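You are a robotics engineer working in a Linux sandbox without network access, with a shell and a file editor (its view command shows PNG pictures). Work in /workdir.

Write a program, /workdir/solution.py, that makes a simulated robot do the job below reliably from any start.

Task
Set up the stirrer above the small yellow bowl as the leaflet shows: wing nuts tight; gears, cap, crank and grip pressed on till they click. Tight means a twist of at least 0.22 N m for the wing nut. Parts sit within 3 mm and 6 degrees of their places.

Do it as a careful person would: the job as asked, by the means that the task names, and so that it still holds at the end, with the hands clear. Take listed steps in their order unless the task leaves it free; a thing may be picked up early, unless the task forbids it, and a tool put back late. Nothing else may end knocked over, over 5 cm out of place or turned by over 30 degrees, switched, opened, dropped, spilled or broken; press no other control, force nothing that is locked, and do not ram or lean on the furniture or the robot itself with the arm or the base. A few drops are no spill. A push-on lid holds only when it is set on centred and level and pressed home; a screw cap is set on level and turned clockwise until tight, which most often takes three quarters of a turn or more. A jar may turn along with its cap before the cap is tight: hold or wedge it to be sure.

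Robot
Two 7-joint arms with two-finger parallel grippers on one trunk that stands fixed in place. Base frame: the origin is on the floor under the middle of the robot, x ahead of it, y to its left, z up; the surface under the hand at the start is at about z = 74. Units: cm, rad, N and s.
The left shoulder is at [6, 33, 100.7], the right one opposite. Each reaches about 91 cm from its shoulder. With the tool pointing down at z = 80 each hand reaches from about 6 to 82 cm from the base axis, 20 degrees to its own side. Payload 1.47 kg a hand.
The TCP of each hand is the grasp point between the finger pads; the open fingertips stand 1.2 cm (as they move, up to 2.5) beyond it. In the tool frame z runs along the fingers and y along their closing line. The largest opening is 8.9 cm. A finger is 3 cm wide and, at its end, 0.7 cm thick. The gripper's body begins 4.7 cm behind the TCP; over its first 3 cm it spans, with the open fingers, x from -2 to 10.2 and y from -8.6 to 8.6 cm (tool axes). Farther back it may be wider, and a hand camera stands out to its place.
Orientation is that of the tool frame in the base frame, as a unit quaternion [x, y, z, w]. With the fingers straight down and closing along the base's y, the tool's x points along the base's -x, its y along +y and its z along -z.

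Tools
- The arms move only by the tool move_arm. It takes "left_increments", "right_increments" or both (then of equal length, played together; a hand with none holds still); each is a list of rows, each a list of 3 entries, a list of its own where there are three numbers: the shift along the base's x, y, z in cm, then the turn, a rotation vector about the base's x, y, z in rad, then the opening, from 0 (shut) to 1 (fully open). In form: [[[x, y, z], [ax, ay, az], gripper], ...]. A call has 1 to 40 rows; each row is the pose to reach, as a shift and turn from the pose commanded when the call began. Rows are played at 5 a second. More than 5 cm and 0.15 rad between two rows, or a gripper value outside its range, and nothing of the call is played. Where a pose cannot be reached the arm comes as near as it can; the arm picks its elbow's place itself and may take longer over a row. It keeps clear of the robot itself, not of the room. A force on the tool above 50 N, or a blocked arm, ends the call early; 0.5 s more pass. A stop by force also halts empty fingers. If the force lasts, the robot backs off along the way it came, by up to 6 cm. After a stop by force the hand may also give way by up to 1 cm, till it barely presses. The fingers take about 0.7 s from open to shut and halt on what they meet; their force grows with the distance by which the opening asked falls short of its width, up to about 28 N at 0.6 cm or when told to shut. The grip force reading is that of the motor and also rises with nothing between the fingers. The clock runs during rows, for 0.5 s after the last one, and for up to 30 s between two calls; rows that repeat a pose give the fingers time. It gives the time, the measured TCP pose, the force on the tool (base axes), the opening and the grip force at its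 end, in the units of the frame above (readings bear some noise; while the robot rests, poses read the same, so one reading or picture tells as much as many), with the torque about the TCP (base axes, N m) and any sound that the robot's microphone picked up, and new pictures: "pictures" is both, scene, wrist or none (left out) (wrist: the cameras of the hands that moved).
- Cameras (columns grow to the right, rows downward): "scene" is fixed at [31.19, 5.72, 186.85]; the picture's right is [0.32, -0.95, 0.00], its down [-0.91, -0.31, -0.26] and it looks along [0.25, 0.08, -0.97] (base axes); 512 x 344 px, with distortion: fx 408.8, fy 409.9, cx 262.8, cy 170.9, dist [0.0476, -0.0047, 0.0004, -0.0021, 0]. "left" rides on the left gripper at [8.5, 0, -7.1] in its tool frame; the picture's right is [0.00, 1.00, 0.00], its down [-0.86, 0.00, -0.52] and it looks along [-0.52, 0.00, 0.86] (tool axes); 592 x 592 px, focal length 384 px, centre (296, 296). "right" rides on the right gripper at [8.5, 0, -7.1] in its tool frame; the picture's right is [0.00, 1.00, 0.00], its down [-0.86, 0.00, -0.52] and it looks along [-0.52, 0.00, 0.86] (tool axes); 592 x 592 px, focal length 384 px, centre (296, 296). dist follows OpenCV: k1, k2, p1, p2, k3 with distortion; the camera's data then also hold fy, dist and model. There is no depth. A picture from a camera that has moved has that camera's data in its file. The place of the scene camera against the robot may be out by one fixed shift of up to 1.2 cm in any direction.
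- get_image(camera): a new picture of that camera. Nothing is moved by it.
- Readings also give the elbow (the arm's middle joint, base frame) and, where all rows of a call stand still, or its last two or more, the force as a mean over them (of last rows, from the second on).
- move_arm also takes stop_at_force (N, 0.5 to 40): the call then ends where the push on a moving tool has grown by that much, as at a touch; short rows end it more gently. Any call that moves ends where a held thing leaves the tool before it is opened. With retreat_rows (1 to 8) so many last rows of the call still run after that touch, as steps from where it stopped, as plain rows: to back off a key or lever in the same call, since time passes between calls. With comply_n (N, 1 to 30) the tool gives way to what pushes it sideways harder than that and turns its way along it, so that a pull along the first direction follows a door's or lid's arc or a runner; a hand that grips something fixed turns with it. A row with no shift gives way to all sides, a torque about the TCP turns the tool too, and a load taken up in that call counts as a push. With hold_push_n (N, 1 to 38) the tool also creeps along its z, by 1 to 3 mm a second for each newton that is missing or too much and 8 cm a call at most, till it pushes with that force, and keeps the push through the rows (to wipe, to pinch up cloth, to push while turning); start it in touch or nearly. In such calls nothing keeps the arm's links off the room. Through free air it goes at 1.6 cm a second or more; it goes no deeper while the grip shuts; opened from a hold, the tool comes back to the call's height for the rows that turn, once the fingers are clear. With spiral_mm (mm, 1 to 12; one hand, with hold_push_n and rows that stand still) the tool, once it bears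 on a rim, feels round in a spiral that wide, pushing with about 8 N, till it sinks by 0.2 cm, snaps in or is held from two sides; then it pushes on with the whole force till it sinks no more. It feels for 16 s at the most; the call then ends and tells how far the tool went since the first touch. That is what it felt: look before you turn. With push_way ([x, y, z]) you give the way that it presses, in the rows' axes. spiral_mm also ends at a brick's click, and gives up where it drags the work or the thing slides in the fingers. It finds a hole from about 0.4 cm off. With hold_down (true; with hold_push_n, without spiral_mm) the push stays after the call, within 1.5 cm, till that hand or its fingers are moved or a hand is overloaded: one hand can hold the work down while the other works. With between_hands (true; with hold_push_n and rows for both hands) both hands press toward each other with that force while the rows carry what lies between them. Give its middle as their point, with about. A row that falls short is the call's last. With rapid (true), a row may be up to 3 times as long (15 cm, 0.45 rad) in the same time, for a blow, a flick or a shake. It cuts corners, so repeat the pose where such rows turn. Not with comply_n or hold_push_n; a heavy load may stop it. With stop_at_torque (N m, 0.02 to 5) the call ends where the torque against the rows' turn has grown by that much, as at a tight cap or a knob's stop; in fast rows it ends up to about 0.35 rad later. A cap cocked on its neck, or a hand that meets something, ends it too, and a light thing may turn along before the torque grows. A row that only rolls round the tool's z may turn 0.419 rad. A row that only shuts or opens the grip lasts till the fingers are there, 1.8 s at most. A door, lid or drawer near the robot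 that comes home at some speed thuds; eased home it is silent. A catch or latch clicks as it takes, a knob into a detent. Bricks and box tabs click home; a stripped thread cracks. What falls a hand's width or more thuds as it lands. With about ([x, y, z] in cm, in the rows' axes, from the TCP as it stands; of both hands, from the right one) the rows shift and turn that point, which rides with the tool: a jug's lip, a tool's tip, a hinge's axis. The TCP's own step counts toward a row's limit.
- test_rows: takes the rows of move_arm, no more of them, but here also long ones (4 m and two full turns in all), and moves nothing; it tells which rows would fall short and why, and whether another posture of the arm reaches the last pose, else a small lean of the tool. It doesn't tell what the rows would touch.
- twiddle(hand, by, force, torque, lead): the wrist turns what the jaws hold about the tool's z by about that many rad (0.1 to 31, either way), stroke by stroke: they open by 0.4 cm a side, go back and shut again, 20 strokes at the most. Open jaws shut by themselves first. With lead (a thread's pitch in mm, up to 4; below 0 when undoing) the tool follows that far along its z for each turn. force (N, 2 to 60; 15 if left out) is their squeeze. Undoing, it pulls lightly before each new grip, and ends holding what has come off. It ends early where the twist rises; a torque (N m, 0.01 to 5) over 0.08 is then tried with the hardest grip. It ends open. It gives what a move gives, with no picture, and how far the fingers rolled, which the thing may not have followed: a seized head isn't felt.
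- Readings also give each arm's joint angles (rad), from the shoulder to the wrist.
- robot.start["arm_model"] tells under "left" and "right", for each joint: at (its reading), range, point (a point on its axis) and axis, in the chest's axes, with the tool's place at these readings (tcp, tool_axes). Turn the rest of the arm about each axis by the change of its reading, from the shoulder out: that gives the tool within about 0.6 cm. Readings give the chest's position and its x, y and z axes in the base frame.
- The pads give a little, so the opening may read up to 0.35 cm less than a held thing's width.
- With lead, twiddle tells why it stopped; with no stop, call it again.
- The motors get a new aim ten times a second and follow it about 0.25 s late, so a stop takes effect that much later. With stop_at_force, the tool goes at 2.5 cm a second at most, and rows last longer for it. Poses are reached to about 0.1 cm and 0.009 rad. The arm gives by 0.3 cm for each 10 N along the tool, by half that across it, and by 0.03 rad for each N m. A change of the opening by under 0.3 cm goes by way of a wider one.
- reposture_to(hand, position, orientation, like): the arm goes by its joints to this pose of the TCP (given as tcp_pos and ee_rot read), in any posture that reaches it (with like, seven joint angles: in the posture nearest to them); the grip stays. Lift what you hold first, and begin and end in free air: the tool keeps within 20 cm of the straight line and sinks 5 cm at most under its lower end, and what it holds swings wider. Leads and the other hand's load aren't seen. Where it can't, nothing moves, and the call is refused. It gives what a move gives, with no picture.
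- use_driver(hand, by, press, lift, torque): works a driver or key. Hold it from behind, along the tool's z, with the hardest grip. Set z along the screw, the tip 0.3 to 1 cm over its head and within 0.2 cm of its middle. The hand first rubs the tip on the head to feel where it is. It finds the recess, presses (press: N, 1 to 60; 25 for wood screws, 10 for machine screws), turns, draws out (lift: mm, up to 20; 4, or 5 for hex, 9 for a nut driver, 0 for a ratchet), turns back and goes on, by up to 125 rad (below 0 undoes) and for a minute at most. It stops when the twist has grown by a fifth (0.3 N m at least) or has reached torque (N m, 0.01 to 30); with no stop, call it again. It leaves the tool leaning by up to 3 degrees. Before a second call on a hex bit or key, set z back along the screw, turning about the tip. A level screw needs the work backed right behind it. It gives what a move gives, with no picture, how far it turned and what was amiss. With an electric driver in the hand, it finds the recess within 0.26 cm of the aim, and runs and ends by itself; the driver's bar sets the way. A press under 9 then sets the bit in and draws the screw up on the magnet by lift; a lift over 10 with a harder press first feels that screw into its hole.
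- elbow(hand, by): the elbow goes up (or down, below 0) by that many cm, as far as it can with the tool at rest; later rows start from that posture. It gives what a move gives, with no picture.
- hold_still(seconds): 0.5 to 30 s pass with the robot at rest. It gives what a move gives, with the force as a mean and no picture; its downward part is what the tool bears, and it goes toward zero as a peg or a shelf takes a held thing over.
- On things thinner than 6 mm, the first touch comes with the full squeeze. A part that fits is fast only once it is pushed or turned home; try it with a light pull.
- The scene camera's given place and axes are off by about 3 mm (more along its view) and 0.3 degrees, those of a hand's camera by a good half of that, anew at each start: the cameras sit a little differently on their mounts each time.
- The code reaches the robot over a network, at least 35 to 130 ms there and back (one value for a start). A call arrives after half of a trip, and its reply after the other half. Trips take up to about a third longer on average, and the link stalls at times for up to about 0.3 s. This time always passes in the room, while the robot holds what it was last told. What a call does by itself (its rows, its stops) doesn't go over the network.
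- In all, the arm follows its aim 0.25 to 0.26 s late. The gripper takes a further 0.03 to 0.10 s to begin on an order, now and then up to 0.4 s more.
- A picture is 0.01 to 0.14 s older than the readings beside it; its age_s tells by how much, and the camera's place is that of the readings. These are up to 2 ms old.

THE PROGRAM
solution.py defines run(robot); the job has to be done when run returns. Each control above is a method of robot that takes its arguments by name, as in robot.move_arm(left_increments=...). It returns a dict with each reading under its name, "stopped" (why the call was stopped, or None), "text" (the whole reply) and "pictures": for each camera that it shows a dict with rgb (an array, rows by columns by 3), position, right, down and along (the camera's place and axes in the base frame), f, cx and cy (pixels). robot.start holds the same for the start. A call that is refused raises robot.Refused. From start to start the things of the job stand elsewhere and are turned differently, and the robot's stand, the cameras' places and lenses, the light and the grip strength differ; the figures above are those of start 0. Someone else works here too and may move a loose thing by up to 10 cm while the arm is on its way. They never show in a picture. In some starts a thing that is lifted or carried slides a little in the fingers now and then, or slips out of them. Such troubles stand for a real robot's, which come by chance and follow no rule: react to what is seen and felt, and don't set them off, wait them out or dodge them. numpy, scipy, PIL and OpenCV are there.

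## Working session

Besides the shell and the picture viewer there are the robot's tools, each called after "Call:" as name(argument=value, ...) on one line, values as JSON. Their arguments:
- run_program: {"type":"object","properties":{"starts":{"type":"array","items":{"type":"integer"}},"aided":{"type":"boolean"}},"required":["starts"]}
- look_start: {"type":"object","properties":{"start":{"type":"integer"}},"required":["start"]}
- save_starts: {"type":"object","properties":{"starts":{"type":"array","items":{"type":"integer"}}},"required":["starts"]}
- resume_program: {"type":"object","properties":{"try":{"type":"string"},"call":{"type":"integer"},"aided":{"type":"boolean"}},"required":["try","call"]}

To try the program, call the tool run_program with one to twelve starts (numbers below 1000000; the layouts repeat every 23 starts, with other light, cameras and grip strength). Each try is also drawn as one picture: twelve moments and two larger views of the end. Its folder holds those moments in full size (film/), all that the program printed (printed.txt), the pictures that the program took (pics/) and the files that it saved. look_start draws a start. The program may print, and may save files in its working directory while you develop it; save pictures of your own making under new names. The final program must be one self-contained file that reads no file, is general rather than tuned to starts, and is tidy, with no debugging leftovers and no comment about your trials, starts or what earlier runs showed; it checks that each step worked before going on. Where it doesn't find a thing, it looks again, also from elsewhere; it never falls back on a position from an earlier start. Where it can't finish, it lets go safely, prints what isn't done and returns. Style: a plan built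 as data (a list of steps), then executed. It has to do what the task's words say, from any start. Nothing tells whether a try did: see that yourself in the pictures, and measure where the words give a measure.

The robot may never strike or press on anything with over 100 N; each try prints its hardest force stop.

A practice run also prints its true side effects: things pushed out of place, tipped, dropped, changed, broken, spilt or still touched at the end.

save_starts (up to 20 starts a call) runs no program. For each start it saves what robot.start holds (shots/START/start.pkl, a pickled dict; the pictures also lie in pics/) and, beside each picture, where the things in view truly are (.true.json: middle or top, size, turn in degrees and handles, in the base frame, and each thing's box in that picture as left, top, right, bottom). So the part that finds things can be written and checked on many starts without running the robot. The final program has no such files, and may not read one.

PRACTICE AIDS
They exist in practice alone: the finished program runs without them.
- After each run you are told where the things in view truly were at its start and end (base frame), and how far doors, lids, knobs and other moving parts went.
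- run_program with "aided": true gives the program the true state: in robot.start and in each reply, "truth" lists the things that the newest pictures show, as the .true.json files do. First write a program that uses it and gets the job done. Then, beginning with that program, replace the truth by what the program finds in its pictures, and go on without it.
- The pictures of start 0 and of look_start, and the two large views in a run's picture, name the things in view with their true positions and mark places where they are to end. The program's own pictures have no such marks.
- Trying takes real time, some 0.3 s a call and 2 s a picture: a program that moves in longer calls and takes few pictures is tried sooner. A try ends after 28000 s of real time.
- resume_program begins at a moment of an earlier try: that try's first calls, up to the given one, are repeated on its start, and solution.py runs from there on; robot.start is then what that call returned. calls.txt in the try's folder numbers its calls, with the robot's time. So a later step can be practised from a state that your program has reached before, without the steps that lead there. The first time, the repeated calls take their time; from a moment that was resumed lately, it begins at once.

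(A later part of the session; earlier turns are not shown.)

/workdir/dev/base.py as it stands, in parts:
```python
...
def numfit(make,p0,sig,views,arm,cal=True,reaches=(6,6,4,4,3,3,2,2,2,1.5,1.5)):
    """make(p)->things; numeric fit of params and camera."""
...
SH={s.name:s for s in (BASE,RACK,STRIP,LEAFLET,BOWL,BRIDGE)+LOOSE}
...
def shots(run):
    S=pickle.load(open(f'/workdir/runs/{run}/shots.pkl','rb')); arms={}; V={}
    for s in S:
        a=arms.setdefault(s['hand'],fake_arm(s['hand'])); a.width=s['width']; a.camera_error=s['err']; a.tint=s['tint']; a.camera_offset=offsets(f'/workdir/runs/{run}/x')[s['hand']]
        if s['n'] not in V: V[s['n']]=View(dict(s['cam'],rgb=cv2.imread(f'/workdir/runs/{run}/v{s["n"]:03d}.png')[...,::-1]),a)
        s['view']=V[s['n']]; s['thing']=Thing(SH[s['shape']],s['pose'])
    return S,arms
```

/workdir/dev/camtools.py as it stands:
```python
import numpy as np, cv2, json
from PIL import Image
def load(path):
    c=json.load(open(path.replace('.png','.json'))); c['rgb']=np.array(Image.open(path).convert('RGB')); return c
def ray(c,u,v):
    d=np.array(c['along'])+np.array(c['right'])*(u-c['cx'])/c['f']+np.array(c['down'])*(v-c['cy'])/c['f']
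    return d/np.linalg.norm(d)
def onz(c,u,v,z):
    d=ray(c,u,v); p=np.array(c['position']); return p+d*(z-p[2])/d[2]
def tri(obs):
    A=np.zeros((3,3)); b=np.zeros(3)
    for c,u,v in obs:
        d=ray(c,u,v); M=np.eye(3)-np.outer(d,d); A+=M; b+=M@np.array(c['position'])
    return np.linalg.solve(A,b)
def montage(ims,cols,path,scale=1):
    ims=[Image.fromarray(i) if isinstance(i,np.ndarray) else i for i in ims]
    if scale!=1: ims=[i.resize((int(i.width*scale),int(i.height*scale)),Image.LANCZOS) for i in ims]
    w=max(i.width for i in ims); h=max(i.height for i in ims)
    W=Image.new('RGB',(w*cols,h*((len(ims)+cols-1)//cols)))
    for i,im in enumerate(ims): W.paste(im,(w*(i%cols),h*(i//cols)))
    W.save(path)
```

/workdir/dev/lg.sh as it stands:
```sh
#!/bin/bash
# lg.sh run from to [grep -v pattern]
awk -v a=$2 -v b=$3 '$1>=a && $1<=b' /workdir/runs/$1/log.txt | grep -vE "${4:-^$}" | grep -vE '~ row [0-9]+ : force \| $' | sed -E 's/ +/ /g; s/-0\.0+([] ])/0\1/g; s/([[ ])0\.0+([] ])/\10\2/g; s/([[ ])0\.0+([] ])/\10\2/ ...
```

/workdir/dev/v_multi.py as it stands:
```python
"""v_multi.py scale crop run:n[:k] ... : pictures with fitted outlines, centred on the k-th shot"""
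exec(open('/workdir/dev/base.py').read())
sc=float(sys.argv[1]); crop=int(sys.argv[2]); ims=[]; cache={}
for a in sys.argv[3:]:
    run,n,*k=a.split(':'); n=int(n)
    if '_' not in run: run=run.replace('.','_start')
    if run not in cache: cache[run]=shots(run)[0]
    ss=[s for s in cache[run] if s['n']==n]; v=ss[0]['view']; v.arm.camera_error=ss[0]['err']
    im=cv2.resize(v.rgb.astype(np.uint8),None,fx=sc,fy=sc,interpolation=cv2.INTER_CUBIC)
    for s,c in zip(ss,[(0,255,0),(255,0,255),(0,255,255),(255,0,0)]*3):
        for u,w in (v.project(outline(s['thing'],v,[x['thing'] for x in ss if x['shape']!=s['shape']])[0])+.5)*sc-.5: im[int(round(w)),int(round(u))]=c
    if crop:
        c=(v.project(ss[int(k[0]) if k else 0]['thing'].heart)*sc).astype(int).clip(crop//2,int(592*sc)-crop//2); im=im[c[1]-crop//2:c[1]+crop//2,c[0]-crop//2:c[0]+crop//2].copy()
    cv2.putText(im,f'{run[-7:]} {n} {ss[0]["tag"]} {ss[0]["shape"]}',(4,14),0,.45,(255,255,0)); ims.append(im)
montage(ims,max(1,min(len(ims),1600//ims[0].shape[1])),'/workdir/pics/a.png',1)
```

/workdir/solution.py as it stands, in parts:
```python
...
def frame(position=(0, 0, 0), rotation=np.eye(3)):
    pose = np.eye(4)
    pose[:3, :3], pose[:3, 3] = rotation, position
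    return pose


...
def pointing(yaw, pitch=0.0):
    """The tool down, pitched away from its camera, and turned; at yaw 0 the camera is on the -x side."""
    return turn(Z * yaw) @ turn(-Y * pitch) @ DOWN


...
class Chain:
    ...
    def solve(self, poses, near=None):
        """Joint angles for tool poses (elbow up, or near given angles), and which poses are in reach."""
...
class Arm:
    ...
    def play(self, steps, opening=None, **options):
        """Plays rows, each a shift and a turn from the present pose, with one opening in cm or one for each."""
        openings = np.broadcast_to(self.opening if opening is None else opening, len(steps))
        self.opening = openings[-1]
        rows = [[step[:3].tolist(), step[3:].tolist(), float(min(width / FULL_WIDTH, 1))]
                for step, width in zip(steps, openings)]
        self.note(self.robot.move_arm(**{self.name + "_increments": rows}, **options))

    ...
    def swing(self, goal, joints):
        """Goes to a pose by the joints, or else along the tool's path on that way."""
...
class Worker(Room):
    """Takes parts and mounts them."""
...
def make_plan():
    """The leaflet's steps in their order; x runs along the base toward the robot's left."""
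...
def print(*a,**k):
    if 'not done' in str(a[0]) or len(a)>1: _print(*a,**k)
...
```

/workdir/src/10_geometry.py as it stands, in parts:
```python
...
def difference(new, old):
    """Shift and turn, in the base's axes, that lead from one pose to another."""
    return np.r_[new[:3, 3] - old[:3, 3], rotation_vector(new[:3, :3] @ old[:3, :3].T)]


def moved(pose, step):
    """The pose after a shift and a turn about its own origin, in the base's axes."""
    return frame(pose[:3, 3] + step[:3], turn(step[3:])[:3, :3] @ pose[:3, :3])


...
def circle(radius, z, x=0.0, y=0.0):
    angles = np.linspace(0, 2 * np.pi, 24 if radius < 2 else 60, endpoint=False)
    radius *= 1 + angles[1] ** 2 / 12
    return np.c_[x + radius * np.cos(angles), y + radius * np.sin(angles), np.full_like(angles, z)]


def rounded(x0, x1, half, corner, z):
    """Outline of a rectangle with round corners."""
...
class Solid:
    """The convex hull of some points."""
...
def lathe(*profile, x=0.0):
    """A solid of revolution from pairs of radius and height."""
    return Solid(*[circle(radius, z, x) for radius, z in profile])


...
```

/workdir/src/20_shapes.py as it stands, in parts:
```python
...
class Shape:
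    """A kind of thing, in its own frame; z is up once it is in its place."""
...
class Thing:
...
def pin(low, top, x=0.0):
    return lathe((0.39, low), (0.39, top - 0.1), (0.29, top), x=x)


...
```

View /workdir/pics/a.png

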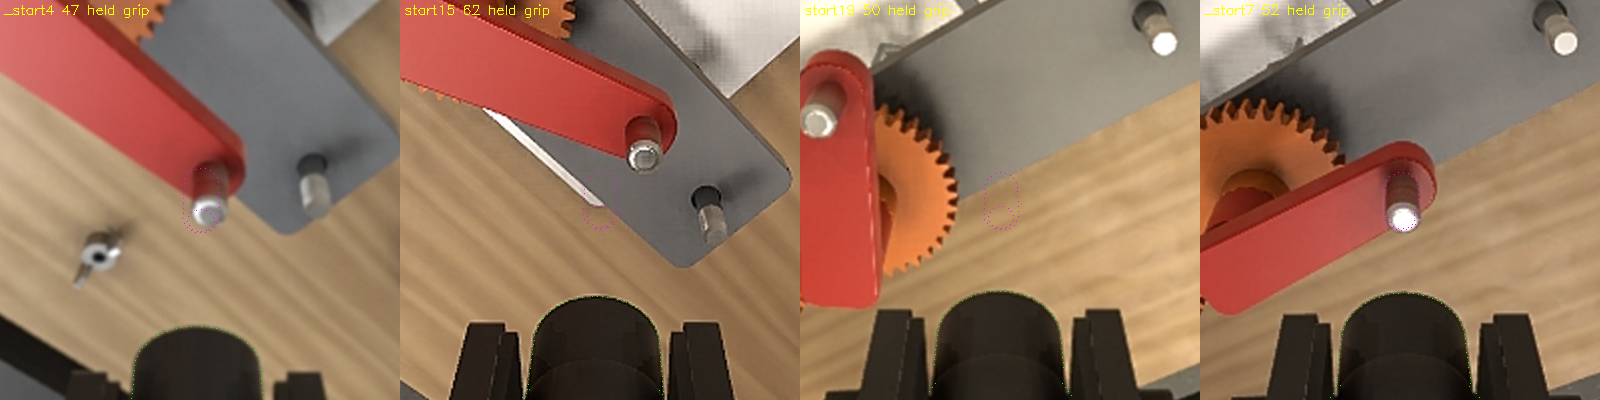

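```bash
cd /workdir; TQ=1 dev/lg.sh 019_start14 60 345 'hover|closed|T (short|long)|route|anchor|wiggle' | cut -c1-110
```

```text
81 held pillar d[.01 -.02 -.06][.1 .2 0] edge .70 col .92 #3
81 stirrer .73 472 [ .04 0. -0. -0. ]
81 carrier tips d[.02 -.01 0][0 0 0] edge .44 #3
84 above pillar d[.15 .03 .08][.2 -.4 .1] w 2.06 F[.5 .5 -.4] T[.04 0 0]
85 sunk pillar d[.28 .09 13.84][.1 -.3 .1] w 2.06 F[-1.0 -.4 3.3] T[-.02 .08 -.01]
90 sunk pillar d[.42 .09 13.85][.2 -.4 .1] w 2.06 F[-1.1 -.3 8.9] T[.02 .20 -.03]
95 sunk pillar d[.62 .13 13.83][.3 -1.2 .2] w 2.06 F[.5 .5 11.0] T[.10 -.07 .03]
99 sunk pillar d[.80 .11 13.75][.3 -1.4 .2] w 2.06 F[2.4 .1 15.1] T[.05 -.07 -.02]
100 sunk pillar d[.85 .10 13.72][.3 -1.5 .2] w 2.06 F[-.2 -.6 -.1] T[.01 0 -.03]
105 sunk pillar d[.76 .08 12.25][.2 -1.3 .2] w 2.06 F[-1.2 -.3 -.1] T[-.07 .13 -.01]
106 sunk pillar d[.79 .07 11.73][.1 -1.4 .1] w 2.06 F[-.4 -.2 -1.5] T[0 -.11 -.03]
110 sunk pillar d[.75 .06 11.52][.3 -1.5 .1] w 2.06 F[-1.6 -.8 -.6] T[-.04 -.06 -.02]
114 sunk pillar d[.71 .07 11.42][.4 -1.4 .1] w 2.06 F[-2.1 0 .2] T[-.04 0 -.01]
118 sunk pillar d[.58 .06 11.06][.2 -1.1 .1] w 2.06 F[-3.2 -.5 -4.6] T[-.06 -.01 0]
123 held pillar d[-.61 -.37 .12][-2.9 4.8 0] edge .71 col .91 #4
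123 stirrer .70 598 [-.04 .02 -0. -0. ]
123 carrier tips d[0 .01 0][0 0 0] edge .50 #4
125 above pillar d[-.03 -.04 -.02][-.1 .1 .1] w 2.06 F[.8 -.4 -.4] T[-.01 .04 -.01]
127 sunk pillar d[.03 -.14 13.49][-.1 .1 .1] w 2.06 F[-.7 .1 -.5] T[0 .04 -.03]
128 sunk pillar d[.01 -.12 12.46][-.1 .1 .1] w 2.06 F[-.8 .3 4.2] T[-.04 .09 .03]
133 sunk pillar d[.08 -.06 12.42][0 -.1 .1] w 2.06 F[-.4 -.4 -1.1] T[-.01 .01 .01]
138 sunk pillar d[.06 -.10 12.13][-.1 -.1 .1] w 2.06 F[-.1 -.4 .2] T[-.01 .04 -.06]
144 sunk pillar d[.01 -.08 .89][0 -.4 .1] w 2.06 F[.8 .7 -1.6] T[.07 -.08 -.05]
148 stirrer .72 555 [.02 .02 0. 0. ]
148 mounted pillar d[-.02 -.04 -.02][0 -.1 0] edge .62 col .74 #5
148 carrier tips d[-.02 0 0][0 0 0] edge .46 #5
148 == cp01 call 67 right pillar
160 held pillar d[-.01 -.02 -.01][0 0 0] edge .74 col .91 #8
160 stirrer .72 598 [ .03 -.07 -0. 0. ]
160 carrier tips d[-.02 .02 0][0 0 0] edge .51 #8
163 above pillar d[.15 -.03 -.05][0 .1 0] w 2.14 F[-.7 .3 -.7] T[-.01 -.01 0]
166 sunk pillar d[.23 -.07 13.96][0 .1 0] w 2.14 F[-.6 .5 .6] T[.01 .01 0]
170 sunk pillar d[.22 -.05 13.64][-.2 -.1 -.2] w 2.14 F[-.2 -.3 .3] T[-.01 -.01 -.01]
172 sunk pillar d[.23 -.20 12.13][-.2 -.1 -.2] w 2.14 F[-.1 .2 0] T[.03 .02 -.01]
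174 sunk pillar d[.17 -.12 9.43][-.1 0 -.2] w 2.14 F[-2.4 2.4 1.0] T[.08 .06 -.01]
182 sunk pillar d[.05 -.04 .92][-.1 .1 -.2] w 2.14 F[-4.8 2.9 1.1] T[.03 .08 .01]
186 stirrer .68 568 [-0. .01 0. 0. ]
186 mounted pillar d[-.03 -.01 -.03][.2 .3 0] edge .62 col .73 #9
186 carrier tips d[-.02 .03 0][0 0 0] edge .52 #9
186 == cp02 call 90 left spacer
198 held spacer d[.05 0 -.03][0 0 0] edge .85 col .92 #12
198 stirrer .60 593 [.07 .01 0. 0. ]
198 carrier tips d[0 .01 0][0 0 0] edge .45 #12
201 above spacer d[.12 -.01 0][.1 0 .1] w 2.15 F[-.8 0 .2] T[0 .02 -.01]
203 sunk spacer d[.10 .04 5.69][.1 .2 .2] w 2.15 F[-1.0 -.3 2.5] T[-.01 .03 0]
208 sunk spacer d[.07 .05 5.43][.1 .2 .2] w 2.15 F[-.9 .1 0] T[-.03 .04 -.01]
210 sunk spacer d[.04 .05 4.34][.1 0 .2] w 2.15 F[-1.0 -.3 1.3] T[.03 .01 0]
214 sunk spacer d[.04 .03 4.34][.1 0 .1] w 2.15 F[.3 .5 .5] T[0 0 -.02]
219 sunk spacer d[.04 .05 4.34][.1 0 .2] w 2.15 F[-.1 .1 .6] T[.02 .01 -.03]
224 sunk spacer d[.04 .02 3.94][.1 0 .2] w 2.15 F[-1.1 -.4 -.1] T[-.05 0 -.01]
225 sunk spacer d[.06 .02 1.92][0 0 .2] w 2.15 F[-.1 .3 -.1] T[-.01 .02 0]
230 sunk spacer d[.06 .01 -.03][.1 .3 .1] w 2.15 F[-1.4 -1.1 .4] T[-.02 .01 .02]
234 stirrer .55 513 [-.03 -.04 -0. 0. ]
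234 mounted spacer d[.06 .03 -.10][-.2 .1 0] edge .72 col .79 #13
234 carrier tips d[.01 .01 0][0 0 0] edge .31 #13
234 == cp03 call 119 right spacer
250 held spacer d[-.01 .04 .02][0 0 0] edge .72 col .93 #16
250 stirrer .64 599 [ .01 -.02 0. -0. ]
250 carrier tips d[-.02 .02 0][0 0 0] edge .48 #16
252 above spacer d[.10 -.10 .03][0 -.2 .1] w 2.14 F[.2 .1 -.1] T[.01 -.03 0]
254 sunk spacer d[.17 -.17 5.83][0 -.2 .1] w 2.14 F[.1 .4 .1] T[.03 -.02 .01]
259 sunk spacer d[.19 -.17 5.75][0 -.2 .1] w 2.03 F[.1 .5 .3] T[0 -.01 -.01]
264 sunk spacer d[.11 -.11 5.41][.1 .1 .1] w 2.03 F[-.2 -.3 .5] T[.02 -.01 -.02]
266 sunk spacer d[.03 -.03 4.14][.2 0 .1] w 2.03 F[-2.1 .2 -.3] T[.07 -.01 -.01]
266 sunk spacer d[.02 -.01 3.97][.2 0 .1] w 2.03 F[-2.3 2.2 -.9] T[.03 .01 .04]
270 sunk spacer d[0 -.01 3.43][.2 0 .1] w 2.03 F[-1.2 2.1 -4.2] T[-.01 -.06 -.02]
275 sunk spacer d[.03 -.01 2.09][.2 0 .1] w 2.03 F[-2.8 3.6 -.3] T[.04 -.01 .04]
280 sunk spacer d[.03 -.05 .39][.1 .1 0] w 2.03 F[-1.7 3.5 1.0] T[.01 .05 -.01]
286 held spacer d[-.07 -.02 .08][0 3.3 0] edge .66 col .80 #17
286 stirrer .65 506 [ 0. -.05 -0. 0. ]
286 carrier tips d[.01 .04 0][0 0 0] edge .51 #17
289 above spacer d[-.03 .06 -.10][.3 .1 -.2] w 2.03 F[-.5 .5 -.6] T[-.01 0 .01]
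291 sunk spacer d[-.04 .06 5.40][.3 .1 -.2] w 2.03 F[.5 .6 -.4] T[.01 -.03 .02]
293 sunk spacer d[-.02 .08 4.14][.1 -.1 -.2] w 2.03 F[2.1 -2.2 -.1] T[-.07 -.06 .02]
296 sunk spacer d[0 .06 .05][.1 -.1 -.2] w 2.03 F[.1 -.3 3.0] T[-.05 -.04 .02]
300 stirrer .64 455 [ .02 -.03 0. 0. ]
300 mounted spacer d[-.02 .07 -.03][-.5 -.1 0] edge .71 col .73 #18
300 carrier tips d[-.02 .03 0][0 0 0] edge .50 #18
300 == cp04 call 157 bridge
311 T stirrer bridge [33.7, 26.5, 74.6] -91.0 0
315 T stirrer bridge [50.2, 25.0, 94.3] -90.0 0
315 held bridge d[-.05 -.03 -.04][0 0 0] edge .58 #21
315 carrier tips d[0 0 0][0 0 0] edge 0 #21
317 above bridge d[.09 .08 -.01][-.1 0 .5] w 5.18 F[-1.0 .5 -1.3] T[.01 0 0]
319 sunk bridge d[.01 0 3.43][-.5 .1 .3] w 5.18 F[-.3 -.6 -.9] T[-.18 .04 -.11]
324 sunk bridge d[.02 .02 3.19][-.1 0 .1] w 5.18 F[-1.4 .6 -1.9] T[.02 .05 -.17]
326 sunk bridge d[-.01 .11 2.17][.4 -.1 .2] w 5.18 F[-.5 .1 .2] T[-.05 .02 -.05]
331 sunk bridge d[-.04 .01 1.79][.1 0 .3] w 5.18 F[-.8 .4 -1.1] T[-.05 .01 -.13]
333 sunk bridge d[-.02 .05 -.03][0 0 .2] w 5.18 F[-1.7 .3 -.7] T[-.03 .04 -.16]
336 T stirrer bridge [50.1, 25.1, 86.3] -90.0 0
336 stirrer .70 264 [ .02 -.02 0. 0. ]
336 mounted bridge d[.03 .05 -.08][-.1 .1 0] edge .74 #22
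336 carrier tips d[0 .03 0][0 0 0] edge .32 #22
336 == cp05 call 181 white beater
```

```bash
cd /workdir; ls runs/019_start7 | grep -v '^v0' | tr '\n' ' '; sed -n 60,70p runs/019_start7/calls.txt | cut -c1-250
```

```text
calls.txt cp00.pkl cp01.pkl cp02.pkl cp03.pkl cp04.pkl cp05.pkl cp06.pkl cp07.pkl cp08.pkl cp09.pkl cp10.pkl cp11.pkl film film.png log.txt offsets.pkl pics printed.txt shots.pkl solution.py views.pkl 60 121.4 s move_arm
61 124.2 s move_arm
62 125.9 s move_arm
63 131.7 s move_arm
64 132.6 s move_arm
65 133.9 s move_arm
66 135.5 s move_arm
67 135.5 s get_image
68 137.6 s reposture_to
69 138.9 s move_arm
70 139.0 s get_image
```

```bash
cd /workdir; cat src/*.py > solution.py; cat >> solution.py <<'E'
def run(robot):
    import pickle
    w=Worker(robot,make_plan()); a=w.left; w.active=a; R=[]
    def go(tag,steps,**k):
        p=a.pose; j=a.joints; a.play([np.array(s,float) for s in steps],**k); R.append((tag,np.array(steps[-1],float),p,a.pose,j,a.joints))
    for spot,yaw in (((50,30,102),0.5),((48,8,102),2.6)):
        pose=frame(spot)@pointing(yaw); a.swing(pose,a.chain.solve(pose)[0][0]); R.append(('swing',np.zeros(6),pose,a.pose,a.joints,a.joints))
        for _ in range(3): go('still',[[0]*6])
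        for ax in (0,1):
            for d in (.05,.05,.05,.05,-.05,-.05,-.05,-.05,.2,-.2,.1,-.1):
                go('small',[np.eye(6)[ax]*d]*2)
        for d in (-.5,-.5,-.5,.5,.5,-2,2,-4,4): go('z',[np.eye(6)[2]*d]*2)
        for d in (-.5,-.5,-.5,.5,.5,-2,2,-4,4): go('zf',[np.eye(6)[2]*d*k/6 for k in range(1,7)],stop_at_force=5)
        for _ in range(2): go('still',[[0]*6]*5)
    pickle.dump(R,open('R.pkl','wb'))
    print(robot.move_arm(left_increments=[[[0,0,0.1],[0,0,0],1]])['text'])
E
```

```text
(no output)
```

Call:
run_program(starts=[14], aided=true)

```text
start 14: the program ran to its end; ended at 124 s after 98 calls; force stops 0; side effects: none; picture: runs/020_start14/film.png
truly, at the start (base frame, cm): stirrer base middle [50.0, 25.0, 81.7], turned -90.0 degrees; small folding bowl middle [43.0, 57.2, 78.1], turned 169.0 degrees; stirrer bridge middle [33.6, 26.5, 74.6], turned -91.0 degrees; red beater middle [65.7, 26.5, 75.7], turned -8.0 degrees; long pillar middle [62.1, 15.3, 78.1], turned 89.0 degrees; rim clamp middle [26.5, 19.1, 74.5], turned 83.0 degrees; short spacer middle [60.4, 21.0, 75.1], turned 174.0 degrees; white beater middle [66.1, 42.3, 75.7], turned -173.0 degrees; long pillar middle [39.5, 18.1, 78.1], turned -12.0 degrees; rim clamp middle [37.2, 6.0, 74.5], turned 165.0 degrees; short spacer middle [32.9, -18.4, 75.1], turned -134.0 degrees; wing nut middle [45.2, 3.0, 75.1], turned 80.0 degrees; wing nut middle [69.1, -6.9, 75.1], turned -158.0 degrees; beater gear middle [69.2, 4.4, 75.0], turned 161.0 degrees; beater gear middle [53.6, -23.7, 75.0], turned -66.0 degrees; spindle cap middle [44.1, -12.0, 74.7], turned 142.0 degrees
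truly, at the end (base frame, cm): stirrer base middle [50.0, 25.0, 81.7], turned -90.0 degrees; small folding bowl middle [43.0, 57.2, 78.1], turned 169.0 degrees; stirrer bridge middle [33.6, 26.5, 74.6], turned -91.0 degrees; red beater middle [65.7, 26.5, 75.7], turned -8.0 degrees; long pillar middle [62.1, 15.3, 78.1], turned 89.0 degrees; rim clamp middle [26.5, 19.1, 74.5], turned 83.0 degrees; short spacer middle [60.4, 21.0, 75.1], turned 174.0 degrees; white beater middle [66.1, 42.3, 75.7], turned -173.0 degrees; long pillar middle [39.5, 18.1, 78.1], turned -12.0 degrees; rim clamp middle [37.2, 6.0, 74.5], turned 165.0 degrees; short spacer middle [32.9, -18.4, 75.1], turned -134.0 degrees; wing nut middle [45.2, 3.0, 75.1], turned 80.0 degrees; wing nut middle [69.1, -6.9, 75.1], turned -158.0 degrees; beater gear middle [69.2, 4.4, 75.0], turned 161.0 degrees; beater gear middle [53.6, -23.7, 75.0], turned -66.0 degrees; spindle cap middle [44.1, -12.0, 74.7], turned 142.0 degrees
clock: 124.1
left_tcp_pos: [47.97, 7.93, 101.32]
left_ee_rot: [0.964, -0.267, 0.0, -0.003]
left_ft_force: [-0.3, 0.4, 0.8]
left_wrist_torque: [0.03, -0.03, -0.03]
left_gripper_width: 8.91
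left_finger_force: 0.1
left_joint angles: [0.199, 0.042, 0.349, 1.862, -0.021, 1.243, 0.012]
left_elbow: [11.49, 29.93, 129.88]
right_tcp_pos: [46.02, -6.37, 98.93]
right_ee_rot: [0.009, 1.0, 0.0, -0.005]
right_ft_force: [0.3, 0.6, 0.7]
right_wrist_torque: [0.0, 0.04, -0.03]
right_gripper_width: 8.85
right_finger_force: 0.0
right_joint angles: [0.492, 0.03, 0.093, 1.939, 0.003, 1.18, -2.541]
right_elbow: [11.15, -29.62, 129.74]
left joints allow a turn about the tool's z of: [2.967, -2.967]
chest position: [0.01, -0.0, 100.69]
chest axes: [[1.0, 0.0, 0.0], [0.0, 1.0, 0.0], [0.0, 0.0, 1.0]]
```

```bash
cd /workdir; cat > /tmp/r.py <<'E'
exec(open('/workdir/dev/base.py').read())
R=pickle.load(open('/workdir/runs/020_start14/R.pkl','rb'))
for tag,s,p,q,j0,j1 in R[:50]:
    if tag=='swing': C=p; 
    else: C=moved(C,s)
    f=lambda v:' '.join(f'{100*x:4.0f}' for x in v)
    print(f'{tag:5s}',f(s[:3]),'| mv',f(difference(q,p)[:3]),'| cum',f(difference(q,C)[:3]),'|',f(10*difference(q,C)[3:]),'| dj',f(10*(j1-j0)))
E
python /tmp/r.py
```

```text
swing    0    0    0 | mv    1    3   -5 | cum    1    3   -5 |    4    1   -3 | dj    0    0    0    0    0    0    0
still    0    0    0 | mv   -1    0    1 | cum    0    3   -4 |    4    1   -3 | dj    0    0    0    0    0    0    2
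still    0    0    0 | mv    0    1    0 | cum    0    4   -4 |    4    1   -3 | dj    0    0    0    0    0    0    0
still    0    0    0 | mv    0   -1    0 | cum    0    3   -4 |    4    1   -3 | dj    0    0    0    0    0    0    0
small    5    0    0 | mv    9   -9    0 | cum    4   -6   -4 |    4    1   -3 | dj    0    2    2   -2    0    0    2
small    5    0    0 | mv   -1    1    0 | cum   -2   -5   -4 |    4    1   -3 | dj    0    0   -2    0    0    0    0
small    5    0    0 | mv    0    0    0 | cum   -7   -5   -4 |    4    1   -3 | dj    0    0    0    0    0    0    0
small    5    0    0 | mv    7    6    2 | cum   -5    1   -2 |    4    1   -3 | dj    0    3    0   -3    0    0   -2
small   -5   -0   -0 | mv   -1   -1    0 | cum   -1    0   -2 |    4    1   -3 | dj    0   -2    0    0    0    0    0
small   -5   -0   -0 | mv   -7    1   -6 | cum   -3    1   -8 |    4    1   -3 | dj    0   -1    0    3    0    0    0
small   -5   -0   -0 | mv   -1    2   14 | cum    1    3    6 |    4    1   -3 | dj    0    0    0   -3    0    1    0
small   -5   -0   -0 | mv   -8   -6  -10 | cum   -2   -3   -4 |    4    1   -3 | dj    0   -4    0    5    0   -1    2
small   20    0    0 | mv   16    7    6 | cum   -6    4    2 |    4    1   -3 | dj    0    5    0   -5    0    1   -2
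small  -20   -0   -0 | mv  -17    3   -2 | cum   -3    7    0 |    4    1   -3 | dj    0   -5   -2    5    0   -1    0
small   10    0    0 | mv   18   -4   -1 | cum    5    3   -1 |    4    1   -3 | dj    0    5    2   -5    0    1    0
small  -10   -0   -0 | mv  -10   -7   -1 | cum    5   -4   -2 |    4    1   -3 | dj    0   -3    0    3    0   -1    2
small    0    5    0 | mv   -6   10    1 | cum   -1    1   -1 |    4    1   -1 | dj    0   -2   -2    2    0    0   -2
small    0    5    0 | mv    7    6   -2 | cum    6    2   -3 |    4    1   -3 | dj    0    4    0   -4    0    1   -2
small    0    5    0 | mv    0   -1    0 | cum    6   -4   -3 |    4    1   -3 | dj    0    0    0    2    0    0    0
small    0    5    0 | mv   -6   10    3 | cum    0    1    0 |    4    1   -3 | dj   -2   -4   -2    2    0   -1   -2
small   -0   -5   -0 | mv    1    0    0 | cum    1    6    0 |    4    1   -3 | dj    0    0    0    0    0    0    0
small   -0   -5   -0 | mv    0    0    0 | cum    1   11    0 |    4    1   -3 | dj    0    0    0    0    0    0    0
small   -0   -5   -0 | mv   -4  -16   -1 | cum   -3    0   -1 |    4    1   -3 | dj    2    0    2    0    0    0    4
small   -0   -5   -0 | mv    9   -9   -1 | cum    6   -4   -2 |    4    1   -3 | dj    2    4    2   -2    0    1    2
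small    0   20    0 | mv   -5   23    2 | cum    1   -1    0 |    4    1   -1 | dj   -4   -4   -4    2    0   -1   -6
small   -0  -20   -0 | mv   -1  -25    1 | cum    0   -6    1 |    4    1   -3 | dj    4    2    4   -2    0    1    6
small    0   10    0 | mv    3   17   10 | cum    3    1   11 |    4    1   -3 | dj   -2    0   -2   -2    0    2   -4
small   -0  -10   -0 | mv   -8   -9  -10 | cum   -5    2    1 |    4    1   -3 | dj    2   -4    0    6    0   -2    2
z       -0   -0  -50 | mv    0   -7  -52 | cum   -5   -5   -1 |    4    1   -3 | dj    0    2    2   12    0  -15    2
z       -0   -0  -50 | mv    2    0  -54 | cum   -3   -5   -5 |    4    1   -3 | dj    0    4    0   12    0  -14    0
z       -0   -0  -50 | mv   -3   -2  -45 | cum   -6   -7    0 |    4    1   -3 | dj    1    1    0   10    0  -14    0
z        0    0   50 | mv    8    7   52 | cum    2    0    2 |    4    1   -3 | dj   -1    0   -2  -13   -2   15    0
z        0    0   50 | mv   -3    0   55 | cum   -1    0    7 |    4    1   -3 | dj    1   -1    0  -13    2   14    0
z       -0   -0 -200 | mv    6   -2 -214 | cum    5   -2   -7 |    4    1   -3 | dj    0   12   -2   49   -2  -59    0
z        0    0  200 | mv   -1    1  200 | cum    4   -1   -7 |    4    1   -3 | dj    2  -12   -1  -47    0   56    0
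z       -0   -0 -400 | mv    5   -1 -412 | cum    9   -2  -19 |    4    1   -3 | dj    2   27    0   91   -2 -115    1
z        0    0  400 | mv    0   -7  405 | cum    9   -9  -14 |    4    1   -1 | dj    3  -26   -2  -89    2  113    0
zf      -0   -0  -50 | mv  -10   11  -41 | cum   -1    2   -5 |    3    3   -3 | dj   -1    0   -2   10    0  -10   -1
zf      -0   -0  -50 | mv    3    1  -44 | cum    2    3    1 |    3    3   -3 | dj    1    4    0    9    0  -12    0
zf      -0   -0  -50 | mv   -1   -4  -51 | cum    1   -1    0 |    3    3   -3 | dj    0    2    0   12    0  -16    0
zf       0    0   50 | mv    0    0   50 | cum    1   -1    0 |    3    3   -3 | dj    0   -4    0  -10    0   14    0
zf       0    0   50 | mv    6   -5   59 | cum    7   -6    9 |    4    1   -1 | dj    0    0    0  -16    0   15    1
zf      -0   -0 -200 | mv    0    0 -214 | cum    7   -6   -5 |    4    1   -3 | dj    2   12    0   49   -2  -57    0
zf       0    0  200 | mv  -10    9  199 | cum   -3    3   -6 |    4    1   -3 | dj    0  -14   -3  -42    2   54   -1
zf      -0   -0 -400 | mv    3   -1 -399 | cum    0    2   -5 |    4    1   -3 | dj    4   26    0   87   -2 -113    1
zf       0    0  400 | mv   -4    5  400 | cum   -4    7   -5 |    4    1   -3 | dj    0  -27   -4  -85    2  113   -1
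still    0    0    0 | mv    1    0    1 | cum   -3    7   -4 |    4    1   -3 | dj    0    0    0   -2    0    2    0
still    0    0    0 | mv    0    0    0 | cum   -3    7   -4 |    4    1   -3 | dj    0    0    0    0    0    0    0
swing    0    0    0 | mv    4    6    1 | cum    4    6    1 |    0    0   -3 | dj    0    0    0    0    0    0    0
still    0    0    0 | mv    0    0    0 | cum    4    6    1 |    0    0   -3 | dj    0    0    0    0    0    0   -1
```

```bash
cd /workdir; TQ=1 dev/lg.sh 019_start11 205 325 'T (short|long)|wiggle|stirrer .[0-9]|carrier' | cut -c1-115; echo; TQ=1 dev/lg.sh 019_start15 205 300 'T (short|long)|wiggle|stirrer .[0-9]|carrier' | cut -c1-115
```

```text
206 sunk spacer d[.08 -.05 4.06][0 0 0] w 2.14 F[1.6 -.1 -.4] T[.01 0 -.02]
209 sunk spacer d[0 -.13 .04][-.1 0 0] w 2.14 F[.8 .3 3.0] T[.02 .01 -.02]
212 stirrer .60 511 [ .05 -.01 0. -0. ]
212 mounted spacer d[-.02 -.06 .02][.1 0 0] edge .75 col .67 #16
212 == cp04 call 113 bridge
212 route .2 bridge left True hold 0 cost .08 steep 0 open 7.2 at [34.6 16.5 74.0]
215 hover bridge d[.03 -.02 -.01][0 0 .1] edge .88 #17
221 closed bridge w 5.20 F[-.3 0 .5] T[.08 0 -.02]
221 T stirrer bridge [34.7, 16.4, 74.6] -90.0 0
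221 anchor bridge d[0 -.02 0][0 0 0] edge .83 #18
224 ~ row 3 : the held thing left the tool | 
224 !! the bridge slipped out
229 search 20 
229 route .2 bridge left True hold 0 cost .12 steep 0 open 7.2 at [34.7 16.5 74.0]
232 hover bridge d[.06 -.05 0][0 0 0] edge .86 #19
239 closed bridge w 5.19 F[-.3 .1 .8] T[.01 -.02 .05]
239 T stirrer bridge [34.8, 16.4, 74.6] -90.0 0
239 anchor bridge d[.02 -.02 0][0 0 .1] edge .80 #20
242 ~ row 3 : the held thing left the tool | 
242 !! the bridge slipped out
244 T stirrer bridge [34.5, 16.4, 74.6] -90.0 0
251 search 20 
251 route .2 bridge right True hold 0 cost .09 steep 0 open 7.2 at [34.5 16.4 74.0]
260 hover bridge d[.02 -.06 0][-.1 0 0] edge .88 #21
267 closed bridge w 5.20 F[-.1 .1 .1] T[-.02 -.04 0]
267 anchor bridge d[0 -.02 .01][0 0 0] edge .75 #22
272 T stirrer bridge [50.0, 15.1, 94.4] -90.0 0
272 held bridge d[.04 -.01 .02][0 0 0] edge .70 #23
274 above bridge d[-.04 .03 -.06][.1 .2 .6] w 5.20 F[-.5 -.1 -2.6] T[0 -.02 .01]
276 sunk bridge d[-.01 .16 3.64][0 .1 .5] w 5.20 F[.3 -.1 2.0] T[-.09 -.01 -.04]
281 sunk bridge d[.06 .19 3.67][.3 -.2 .6] w 5.20 F[-.4 -.2 10.1] T[-.13 0 .01]
285 sunk bridge d[0 .16 3.64][.6 -.2 .6] w 5.20 F[-.2 .3 .4] T[.19 .01 -.01]
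290 sunk bridge d[.07 -.01 3.36][-.1 -.1 .1] w 5.20 F[.2 -4.0 .2] T[-.09 -.02 -.16]
292 sunk bridge d[.07 -.02 2.22][-.2 -.1 .1] w 5.20 F[1.0 0 -.2] T[-.21 -.03 -.22]
297 sunk bridge d[.09 -.01 2.22][0 -.1 .3] w 5.20 F[.7 0 1.2] T[-.06 -.02 -.15]
301 sunk bridge d[.06 -.05 1.95][-.2 -.1 .3] w 5.20 F[-.4 -2.9 .7] T[-.11 .03 -.13]
303 sunk bridge d[.06 -.05 .35][-.2 -.1 .1] w 5.20 F[-.1 -.2 -2.2] T[-.03 -.03 -.06]
308 sunk bridge d[.04 -.05 .08][-.2 -.1 .1] w 5.20 F[.4 -2.9 .3] T[-.04 .01 -.10]
312 T stirrer bridge [50.0, 15.1, 86.3] -90.0 0
312 stirrer .69 264 [ .08 -.15 0. -0. ]
312 mounted bridge d[-.05 .16 0][0 .1 .3] edge .80 #24
312 == cp05 call 171 white beater
312 route red beater left False hold 0 cost 1.49 steep .69 open 2.2 at [63.4 36.1 76.0]
324 hover red beater d[0 -.02 0][.1 0 .1] edge .58 col .90 #25

206 stirrer .63 514 [ .01 -.02 0. -0. ]
206 mounted spacer d[-.01 -.07 0][.1 -.1 0] edge .76 col .72 #16
206 == cp04 call 110 bridge
206 route .2 bridge left True hold 0 cost .06 steep 0 open 7.2 at [38.5 13.1 74.0]
208 hover bridge d[.04 .03 0][0 0 -.1] edge .90 #17
215 closed bridge w 5.21 F[-.1 0 .7] T[-.06 .01 -.03]
215 anchor bridge d[-.01 .01 .01][0 0 .1] edge .79 #18
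219 T stirrer bridge [54.2, 18.6, 94.6] -89.0 0
219 held bridge d[-.02 -.04 -.03][-.1 0 .1] edge .75 #19
222 above bridge d[.03 .06 .08][.3 -.2 .2] w 5.21 F[0 .4 -1.5] T[0 -.02 .01]
223 sunk bridge d[.12 .04 3.50][0 -.1 0] w 5.21 F[-.5 -.2 -.5] T[-.04 0 .05]
228 sunk bridge d[.07 .10 3.31][.3 -.2 0] w 5.21 F[-.7 .7 -1.1] T[0 -.02 -.06]
230 sunk bridge d[.08 .07 2.14][0 -.2 0] w 5.21 F[-1.3 -.3 -1.5] T[-.16 -.05 -.04]
235 sunk bridge d[.09 .05 1.90][-.4 -.2 0] w 5.21 F[-1.2 .3 1.0] T[-.30 .03 -.09]
236 sunk bridge d[.03 .03 1.10][-.4 0 .2] w 5.21 F[2.1 -.9 -1.8] T[-.31 -.02 -.07]
240 sunk bridge d[.04 .03 1.09][-.2 0 .2] w 5.21 F[1.2 0 .6] T[-.30 0 -.13]
244 sunk bridge d[.05 .03 1.09][0 0 0] w 5.21 F[0 .4 1.5] T[0 .02 .02]
247 sunk bridge d[.06 .03 1.09][0 0 0] w 5.21 F[-.5 .1 -.2] T[-.06 .05 -.03]
252 T stirrer bridge [54.4, 18.9, 87.5] -89.0 5
252 stirrer .80 245 [.01 .03 0. 0. ]
252 mounted bridge d[.05 -.05 1.17][-4.9 .2 .1] edge .84 #20
254 stirrer .81 310 [ .03 -.05 0. -0. ]
254 mounted bridge d[.04 -.01 1.17][-4.9 .2 .1] edge .78 #21
257 stirrer .63 239 [-.04 .01 -0. -0. ]
257 mounted bridge d[.07 -.02 1.18][-4.9 .2 .2] edge .76 #22
257 !! the bridge is not home
257 route .2 bridge left True hold 0 cost .12 steep .08 open 7.2 at [54.3 18.9 86.9]
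260 hover bridge d[-.01 -.05 0][.1 0 -.1] edge .73 #23
267 closed bridge w 5.17 F[.4 0 -.1] T[-.01 .01 0]
267 T stirrer bridge [54.4, 18.9, 87.5] -90.0 5
267 anchor bridge d[-.03 .01 -.03][.1 0 0] edge .70 #24
270 T stirrer bridge [54.4, 18.9, 94.6] -89.0 0
270 held bridge d[.01 -.02 .01][0 0 0] edge .74 #25
273 above bridge d[.06 .01 -.04][0 .2 .2] w 5.17 F[-.9 0 -2.0] T[0 0 .03]
275 sunk bridge d[.06 -.06 3.14][0 .2 0] w 5.17 F[.3 -.2 -1.4] T[.01 0 -.02]
276 sunk bridge d[.06 -.06 1.96][-.6 0 .2] w 5.17 F[.8 -.4 .4] T[-.26 -.01 0]
281 sunk bridge d[.08 -.02 1.72][0 .2 0] w 5.17 F[-2.2 .4 -1.5] T[.02 .05 .03]
283 sunk bridge d[.07 .05 .05][.7 .2 .2] w 5.17 F[-2.0 -.2 1.7] T[.37 .03 .03]
287 T stirrer bridge [54.4, 19.0, 86.3] -90.0 0
287 stirrer .78 263 [ 0. -.07 -0. 0. ]
287 mounted bridge d[.05 .10 -.04][0 .4 0] edge .82 #26
287 == cp05 call 165 white beater
287 route white beater left False hold 3 cost 1.07 steep .01 open 2.5 at [76.2 34.2 76.0]
291 hover white beater d[.07 -.06 0][.1 .1 -1.1] edge .61 col .82 #27
297 closed white beater w .57 F[-.2 -.3 .1] T[.05 .03 .01]
297 anchor white beater d[-.06 0 0][0 0 0] edge .60 col .82 #28
```

```bash
cd /workdir; python dev/v_multi.py 0.67 0 019.11:17 019.11:18 019.11:19 019.11:20 019.11:21 019.11:22 019.11:55 019.11:54; grep -A3 -B3 'left the tool' runs/019_start1[145]/log.txt | cut -c10-200 | grep -v ' T '
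```

```text
start11/log.txt-  221    closed bridge w 5.20 F[-0.3 0.0 0.5] T[0.08 0.00 -0.02] j7 -1.03
start11/log.txt-  221    anchor bridge d[0.00 -0.02 0.00][0.0 0.0 0.0] edge 0.83 #18
start11/log.txt:  224       ~ row 3 : the held thing left the tool | 
start11/log.txt-  224 !! the bridge slipped out
start11/log.txt-  229 search 20 
start11/log.txt-  229    route 0.2 bridge left direct=True hold 0 cost 0.12 steep 0.00 open 7.2 at [34.7 16.5 74.0]

start11/log.txt-  239    closed bridge w 5.19 F[-0.3 0.1 0.8] T[0.01 -0.02 0.05] j7 2.10
start11/log.txt-  239    anchor bridge d[0.02 -0.02 0.00][-0.0 0.0 0.1] edge 0.80 #20
start11/log.txt:  242       ~ row 3 : the held thing left the tool | 
start11/log.txt-  242 !! the bridge slipped out
start11/log.txt-  251 search 20 

start14/log.txt-  344    hover white beater d[0.07 0.05 -0.00][0.0 0.0 -0.5] edge 0.52 col 0.90 #23
start14/log.txt-  350    closed white beater w 0.77 F[0.1 0.1 0.4] T[-0.01 0.01 0.00] j7 -1.72
start14/log.txt-  350    anchor white beater d[0.03 -0.01 -0.01][0.0 -0.0 0.1] edge 0.49 col 0.90 #24
start14/log.txt:  354       ~ row 8 : the held thing left the tool | 
start14/log.txt-  354 !! the white beater slipped out
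start14/log.txt-  361 search 20 
start14/log.txt-  361    route 2.0 white beater left direct=True hold 0 cost 0.82 steep 0.54 open 2.8 at [67.6 48.5 76.0]

start15/log.txt-  616    hover grip d[-0.15 0.18 -0.00][0.3 0.1 -4.9] edge 0.29 col 0.73 #66
start15/log.txt-  623    closed grip w 2.49 F[-0.2 -0.1 0.1] T[-0.01 -0.03 0.02] j7 0.67
start15/log.txt-  623    anchor grip d[0.02 0.01 -0.00][0.0 0.0 -0.0] edge 0.12 col 0.59 #67
start15/log.txt:  632       ~ row 25 : the held thing left the tool | heard: thud
start15/log.txt-  632 !! the grip slipped out
start15/log.txt-  642 search 20 
start15/log.txt-  642    route 0.2 grip left direct=True hold 0 cost 0.08 steep 0.00 open 4.5 at [41.9 3.7 74.0]
```

View /workdir/pics/a.png

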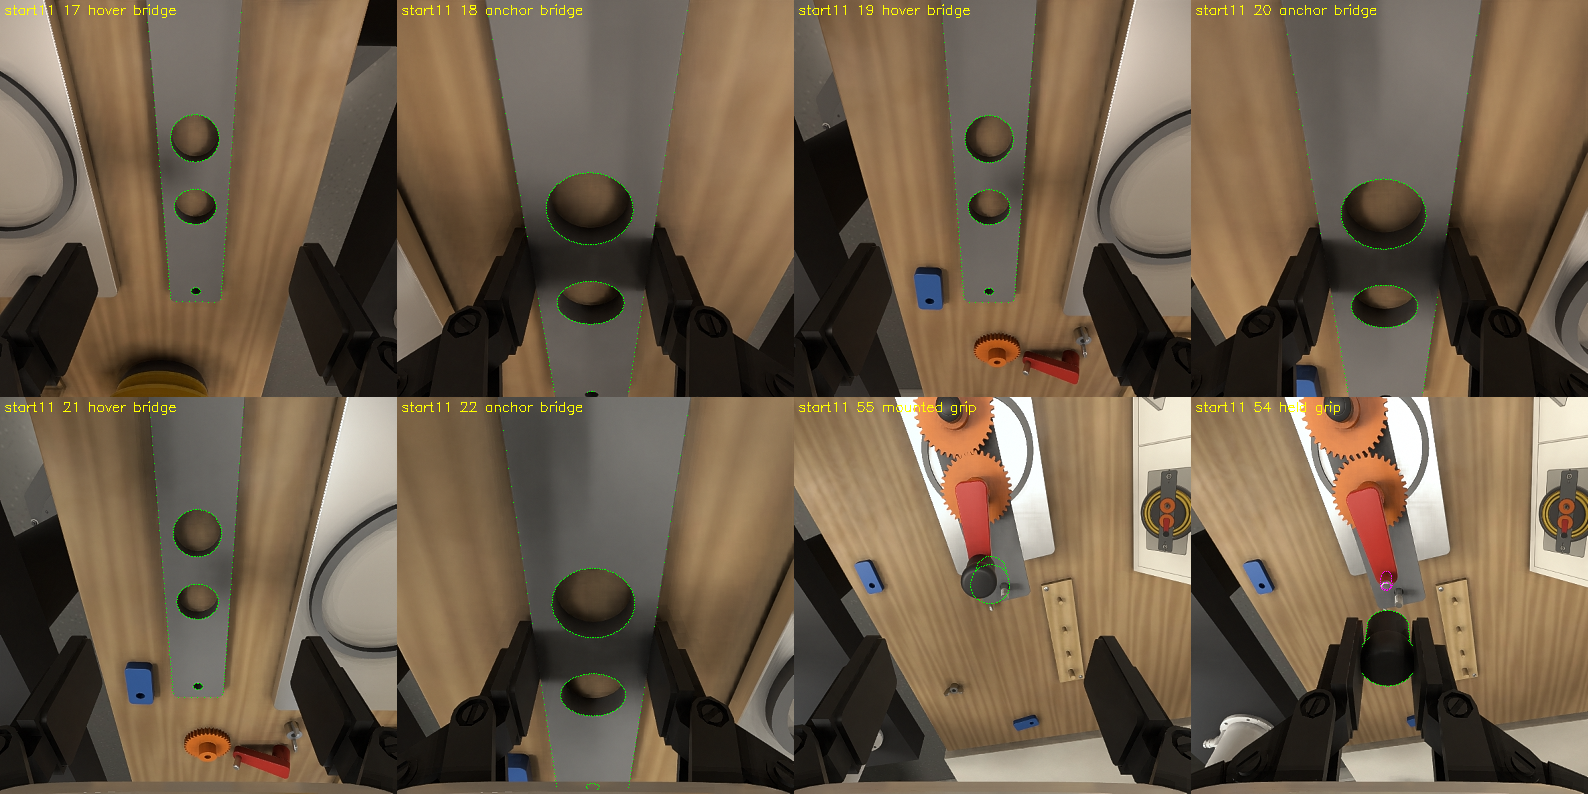

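```bash
cd /workdir; cat > /tmp/m.py <<'E'
exec(open('/workdir/dev/base.py').read())
def model(p):
    hub,top,x0,h0,c0,throw,r1,ptop,hr=p
    arm=Solid(*[g for z in (hub,top) for g in (rounded(x0,x0+1.2,h0,c0,z),circle(r1,z,throw))])
    return Shape('crank',[lathe((hr,0),(hr,hub)),arm,pin(top,ptop,throw)],[circle(.29,ptop,throw)],'red',2,period=2*np.pi)
p0=[1.87,2.8,-1.07,1.03,.4,5.0,.73,4.25,1.09]
for run,ns in (('019_start7',(45,49,52)),('019_start10',(49,53,56)),('019_start13',(46,50,53)),('019_start11',(47,51,54))):
    S,A=shots(run); seat=[s for s in S if s['tag']=='mounted' and s['shape']=='crank'][-1]['before']
    V=[[s for s in S if s['n']==n][0] for n in ns]
    for s in V:
        v=s['view']; v.arm.camera_error=s['err']; v.others=[Thing(SH[n],P) for n,P in s['things'] if n in('cap','grip')]
    def make(p): return [Thing(model(p[3:]),moved(seat,np.r_[p[0],p[1],0,0,0,p[2]]))]
    p,e=numfit(make,[0,0,0]+p0,[.1,.1,.05]+[.15]*9,[s['view'] for s in V],V[0]['view'].arm,cal=False)
    print(run,p.round(2),e.round(2))
E
python /tmp/m.py; python dev/v_multi.py 4 520 019.7:45 019.13:46 019.13:45
```

```text
rms 0.27209850676725283 w 0.562736617285075 cam [ 0.008 -0.062  0.154 -0.091 -0.042  0.059]
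019_start7 [ 0.05 -0.12  0.01  1.78  2.72 -1.12  1.05  0.46  5.02  0.79  4.26  1.09] [0.01 0.01 0.   0.02 0.02 0.02 0.01 0.03 0.01 0.01 0.02 0.01]
rms 0.22494673046945263 w 0.6490783723473716 cam [ 0.029  0.046 -0.     0.057  0.147  0.036]
019_start10 [-0.05 -0.12 -0.01  1.86  2.74 -1.08  1.05  0.47  5.    0.8   4.31  1.1 ] [0.01 0.01 0.   0.01 0.01 0.02 0.01 0.02 0.01 0.01 0.02 0.01]
rms 0.2508042501706726 w 0.6397300452101754 cam [ 0.074  0.006  0.16  -0.017 -0.056 -0.131]
019_start13 [ 0.01 -0.03  0.01  1.86  2.77 -1.09  1.05  0.48  5.    0.8   4.34  1.09] [0.01 0.01 0.   0.01 0.01 0.01 0.01 0.02 0.01 0.01 0.01 0.01]
rms 0.26049211171632924 w 0.5896814995115449 cam [ 0.204 -0.04   0.067  0.001  0.076 -0.083]
019_start11 [ 0.1   0.07  0.    1.98  2.87 -1.04  1.05  0.4   4.99  0.8   4.42  1.06] [0.   0.01 0.   0.01 0.02 0.02 0.01 0.02 0.02 0.01 0.02 0.01]
```

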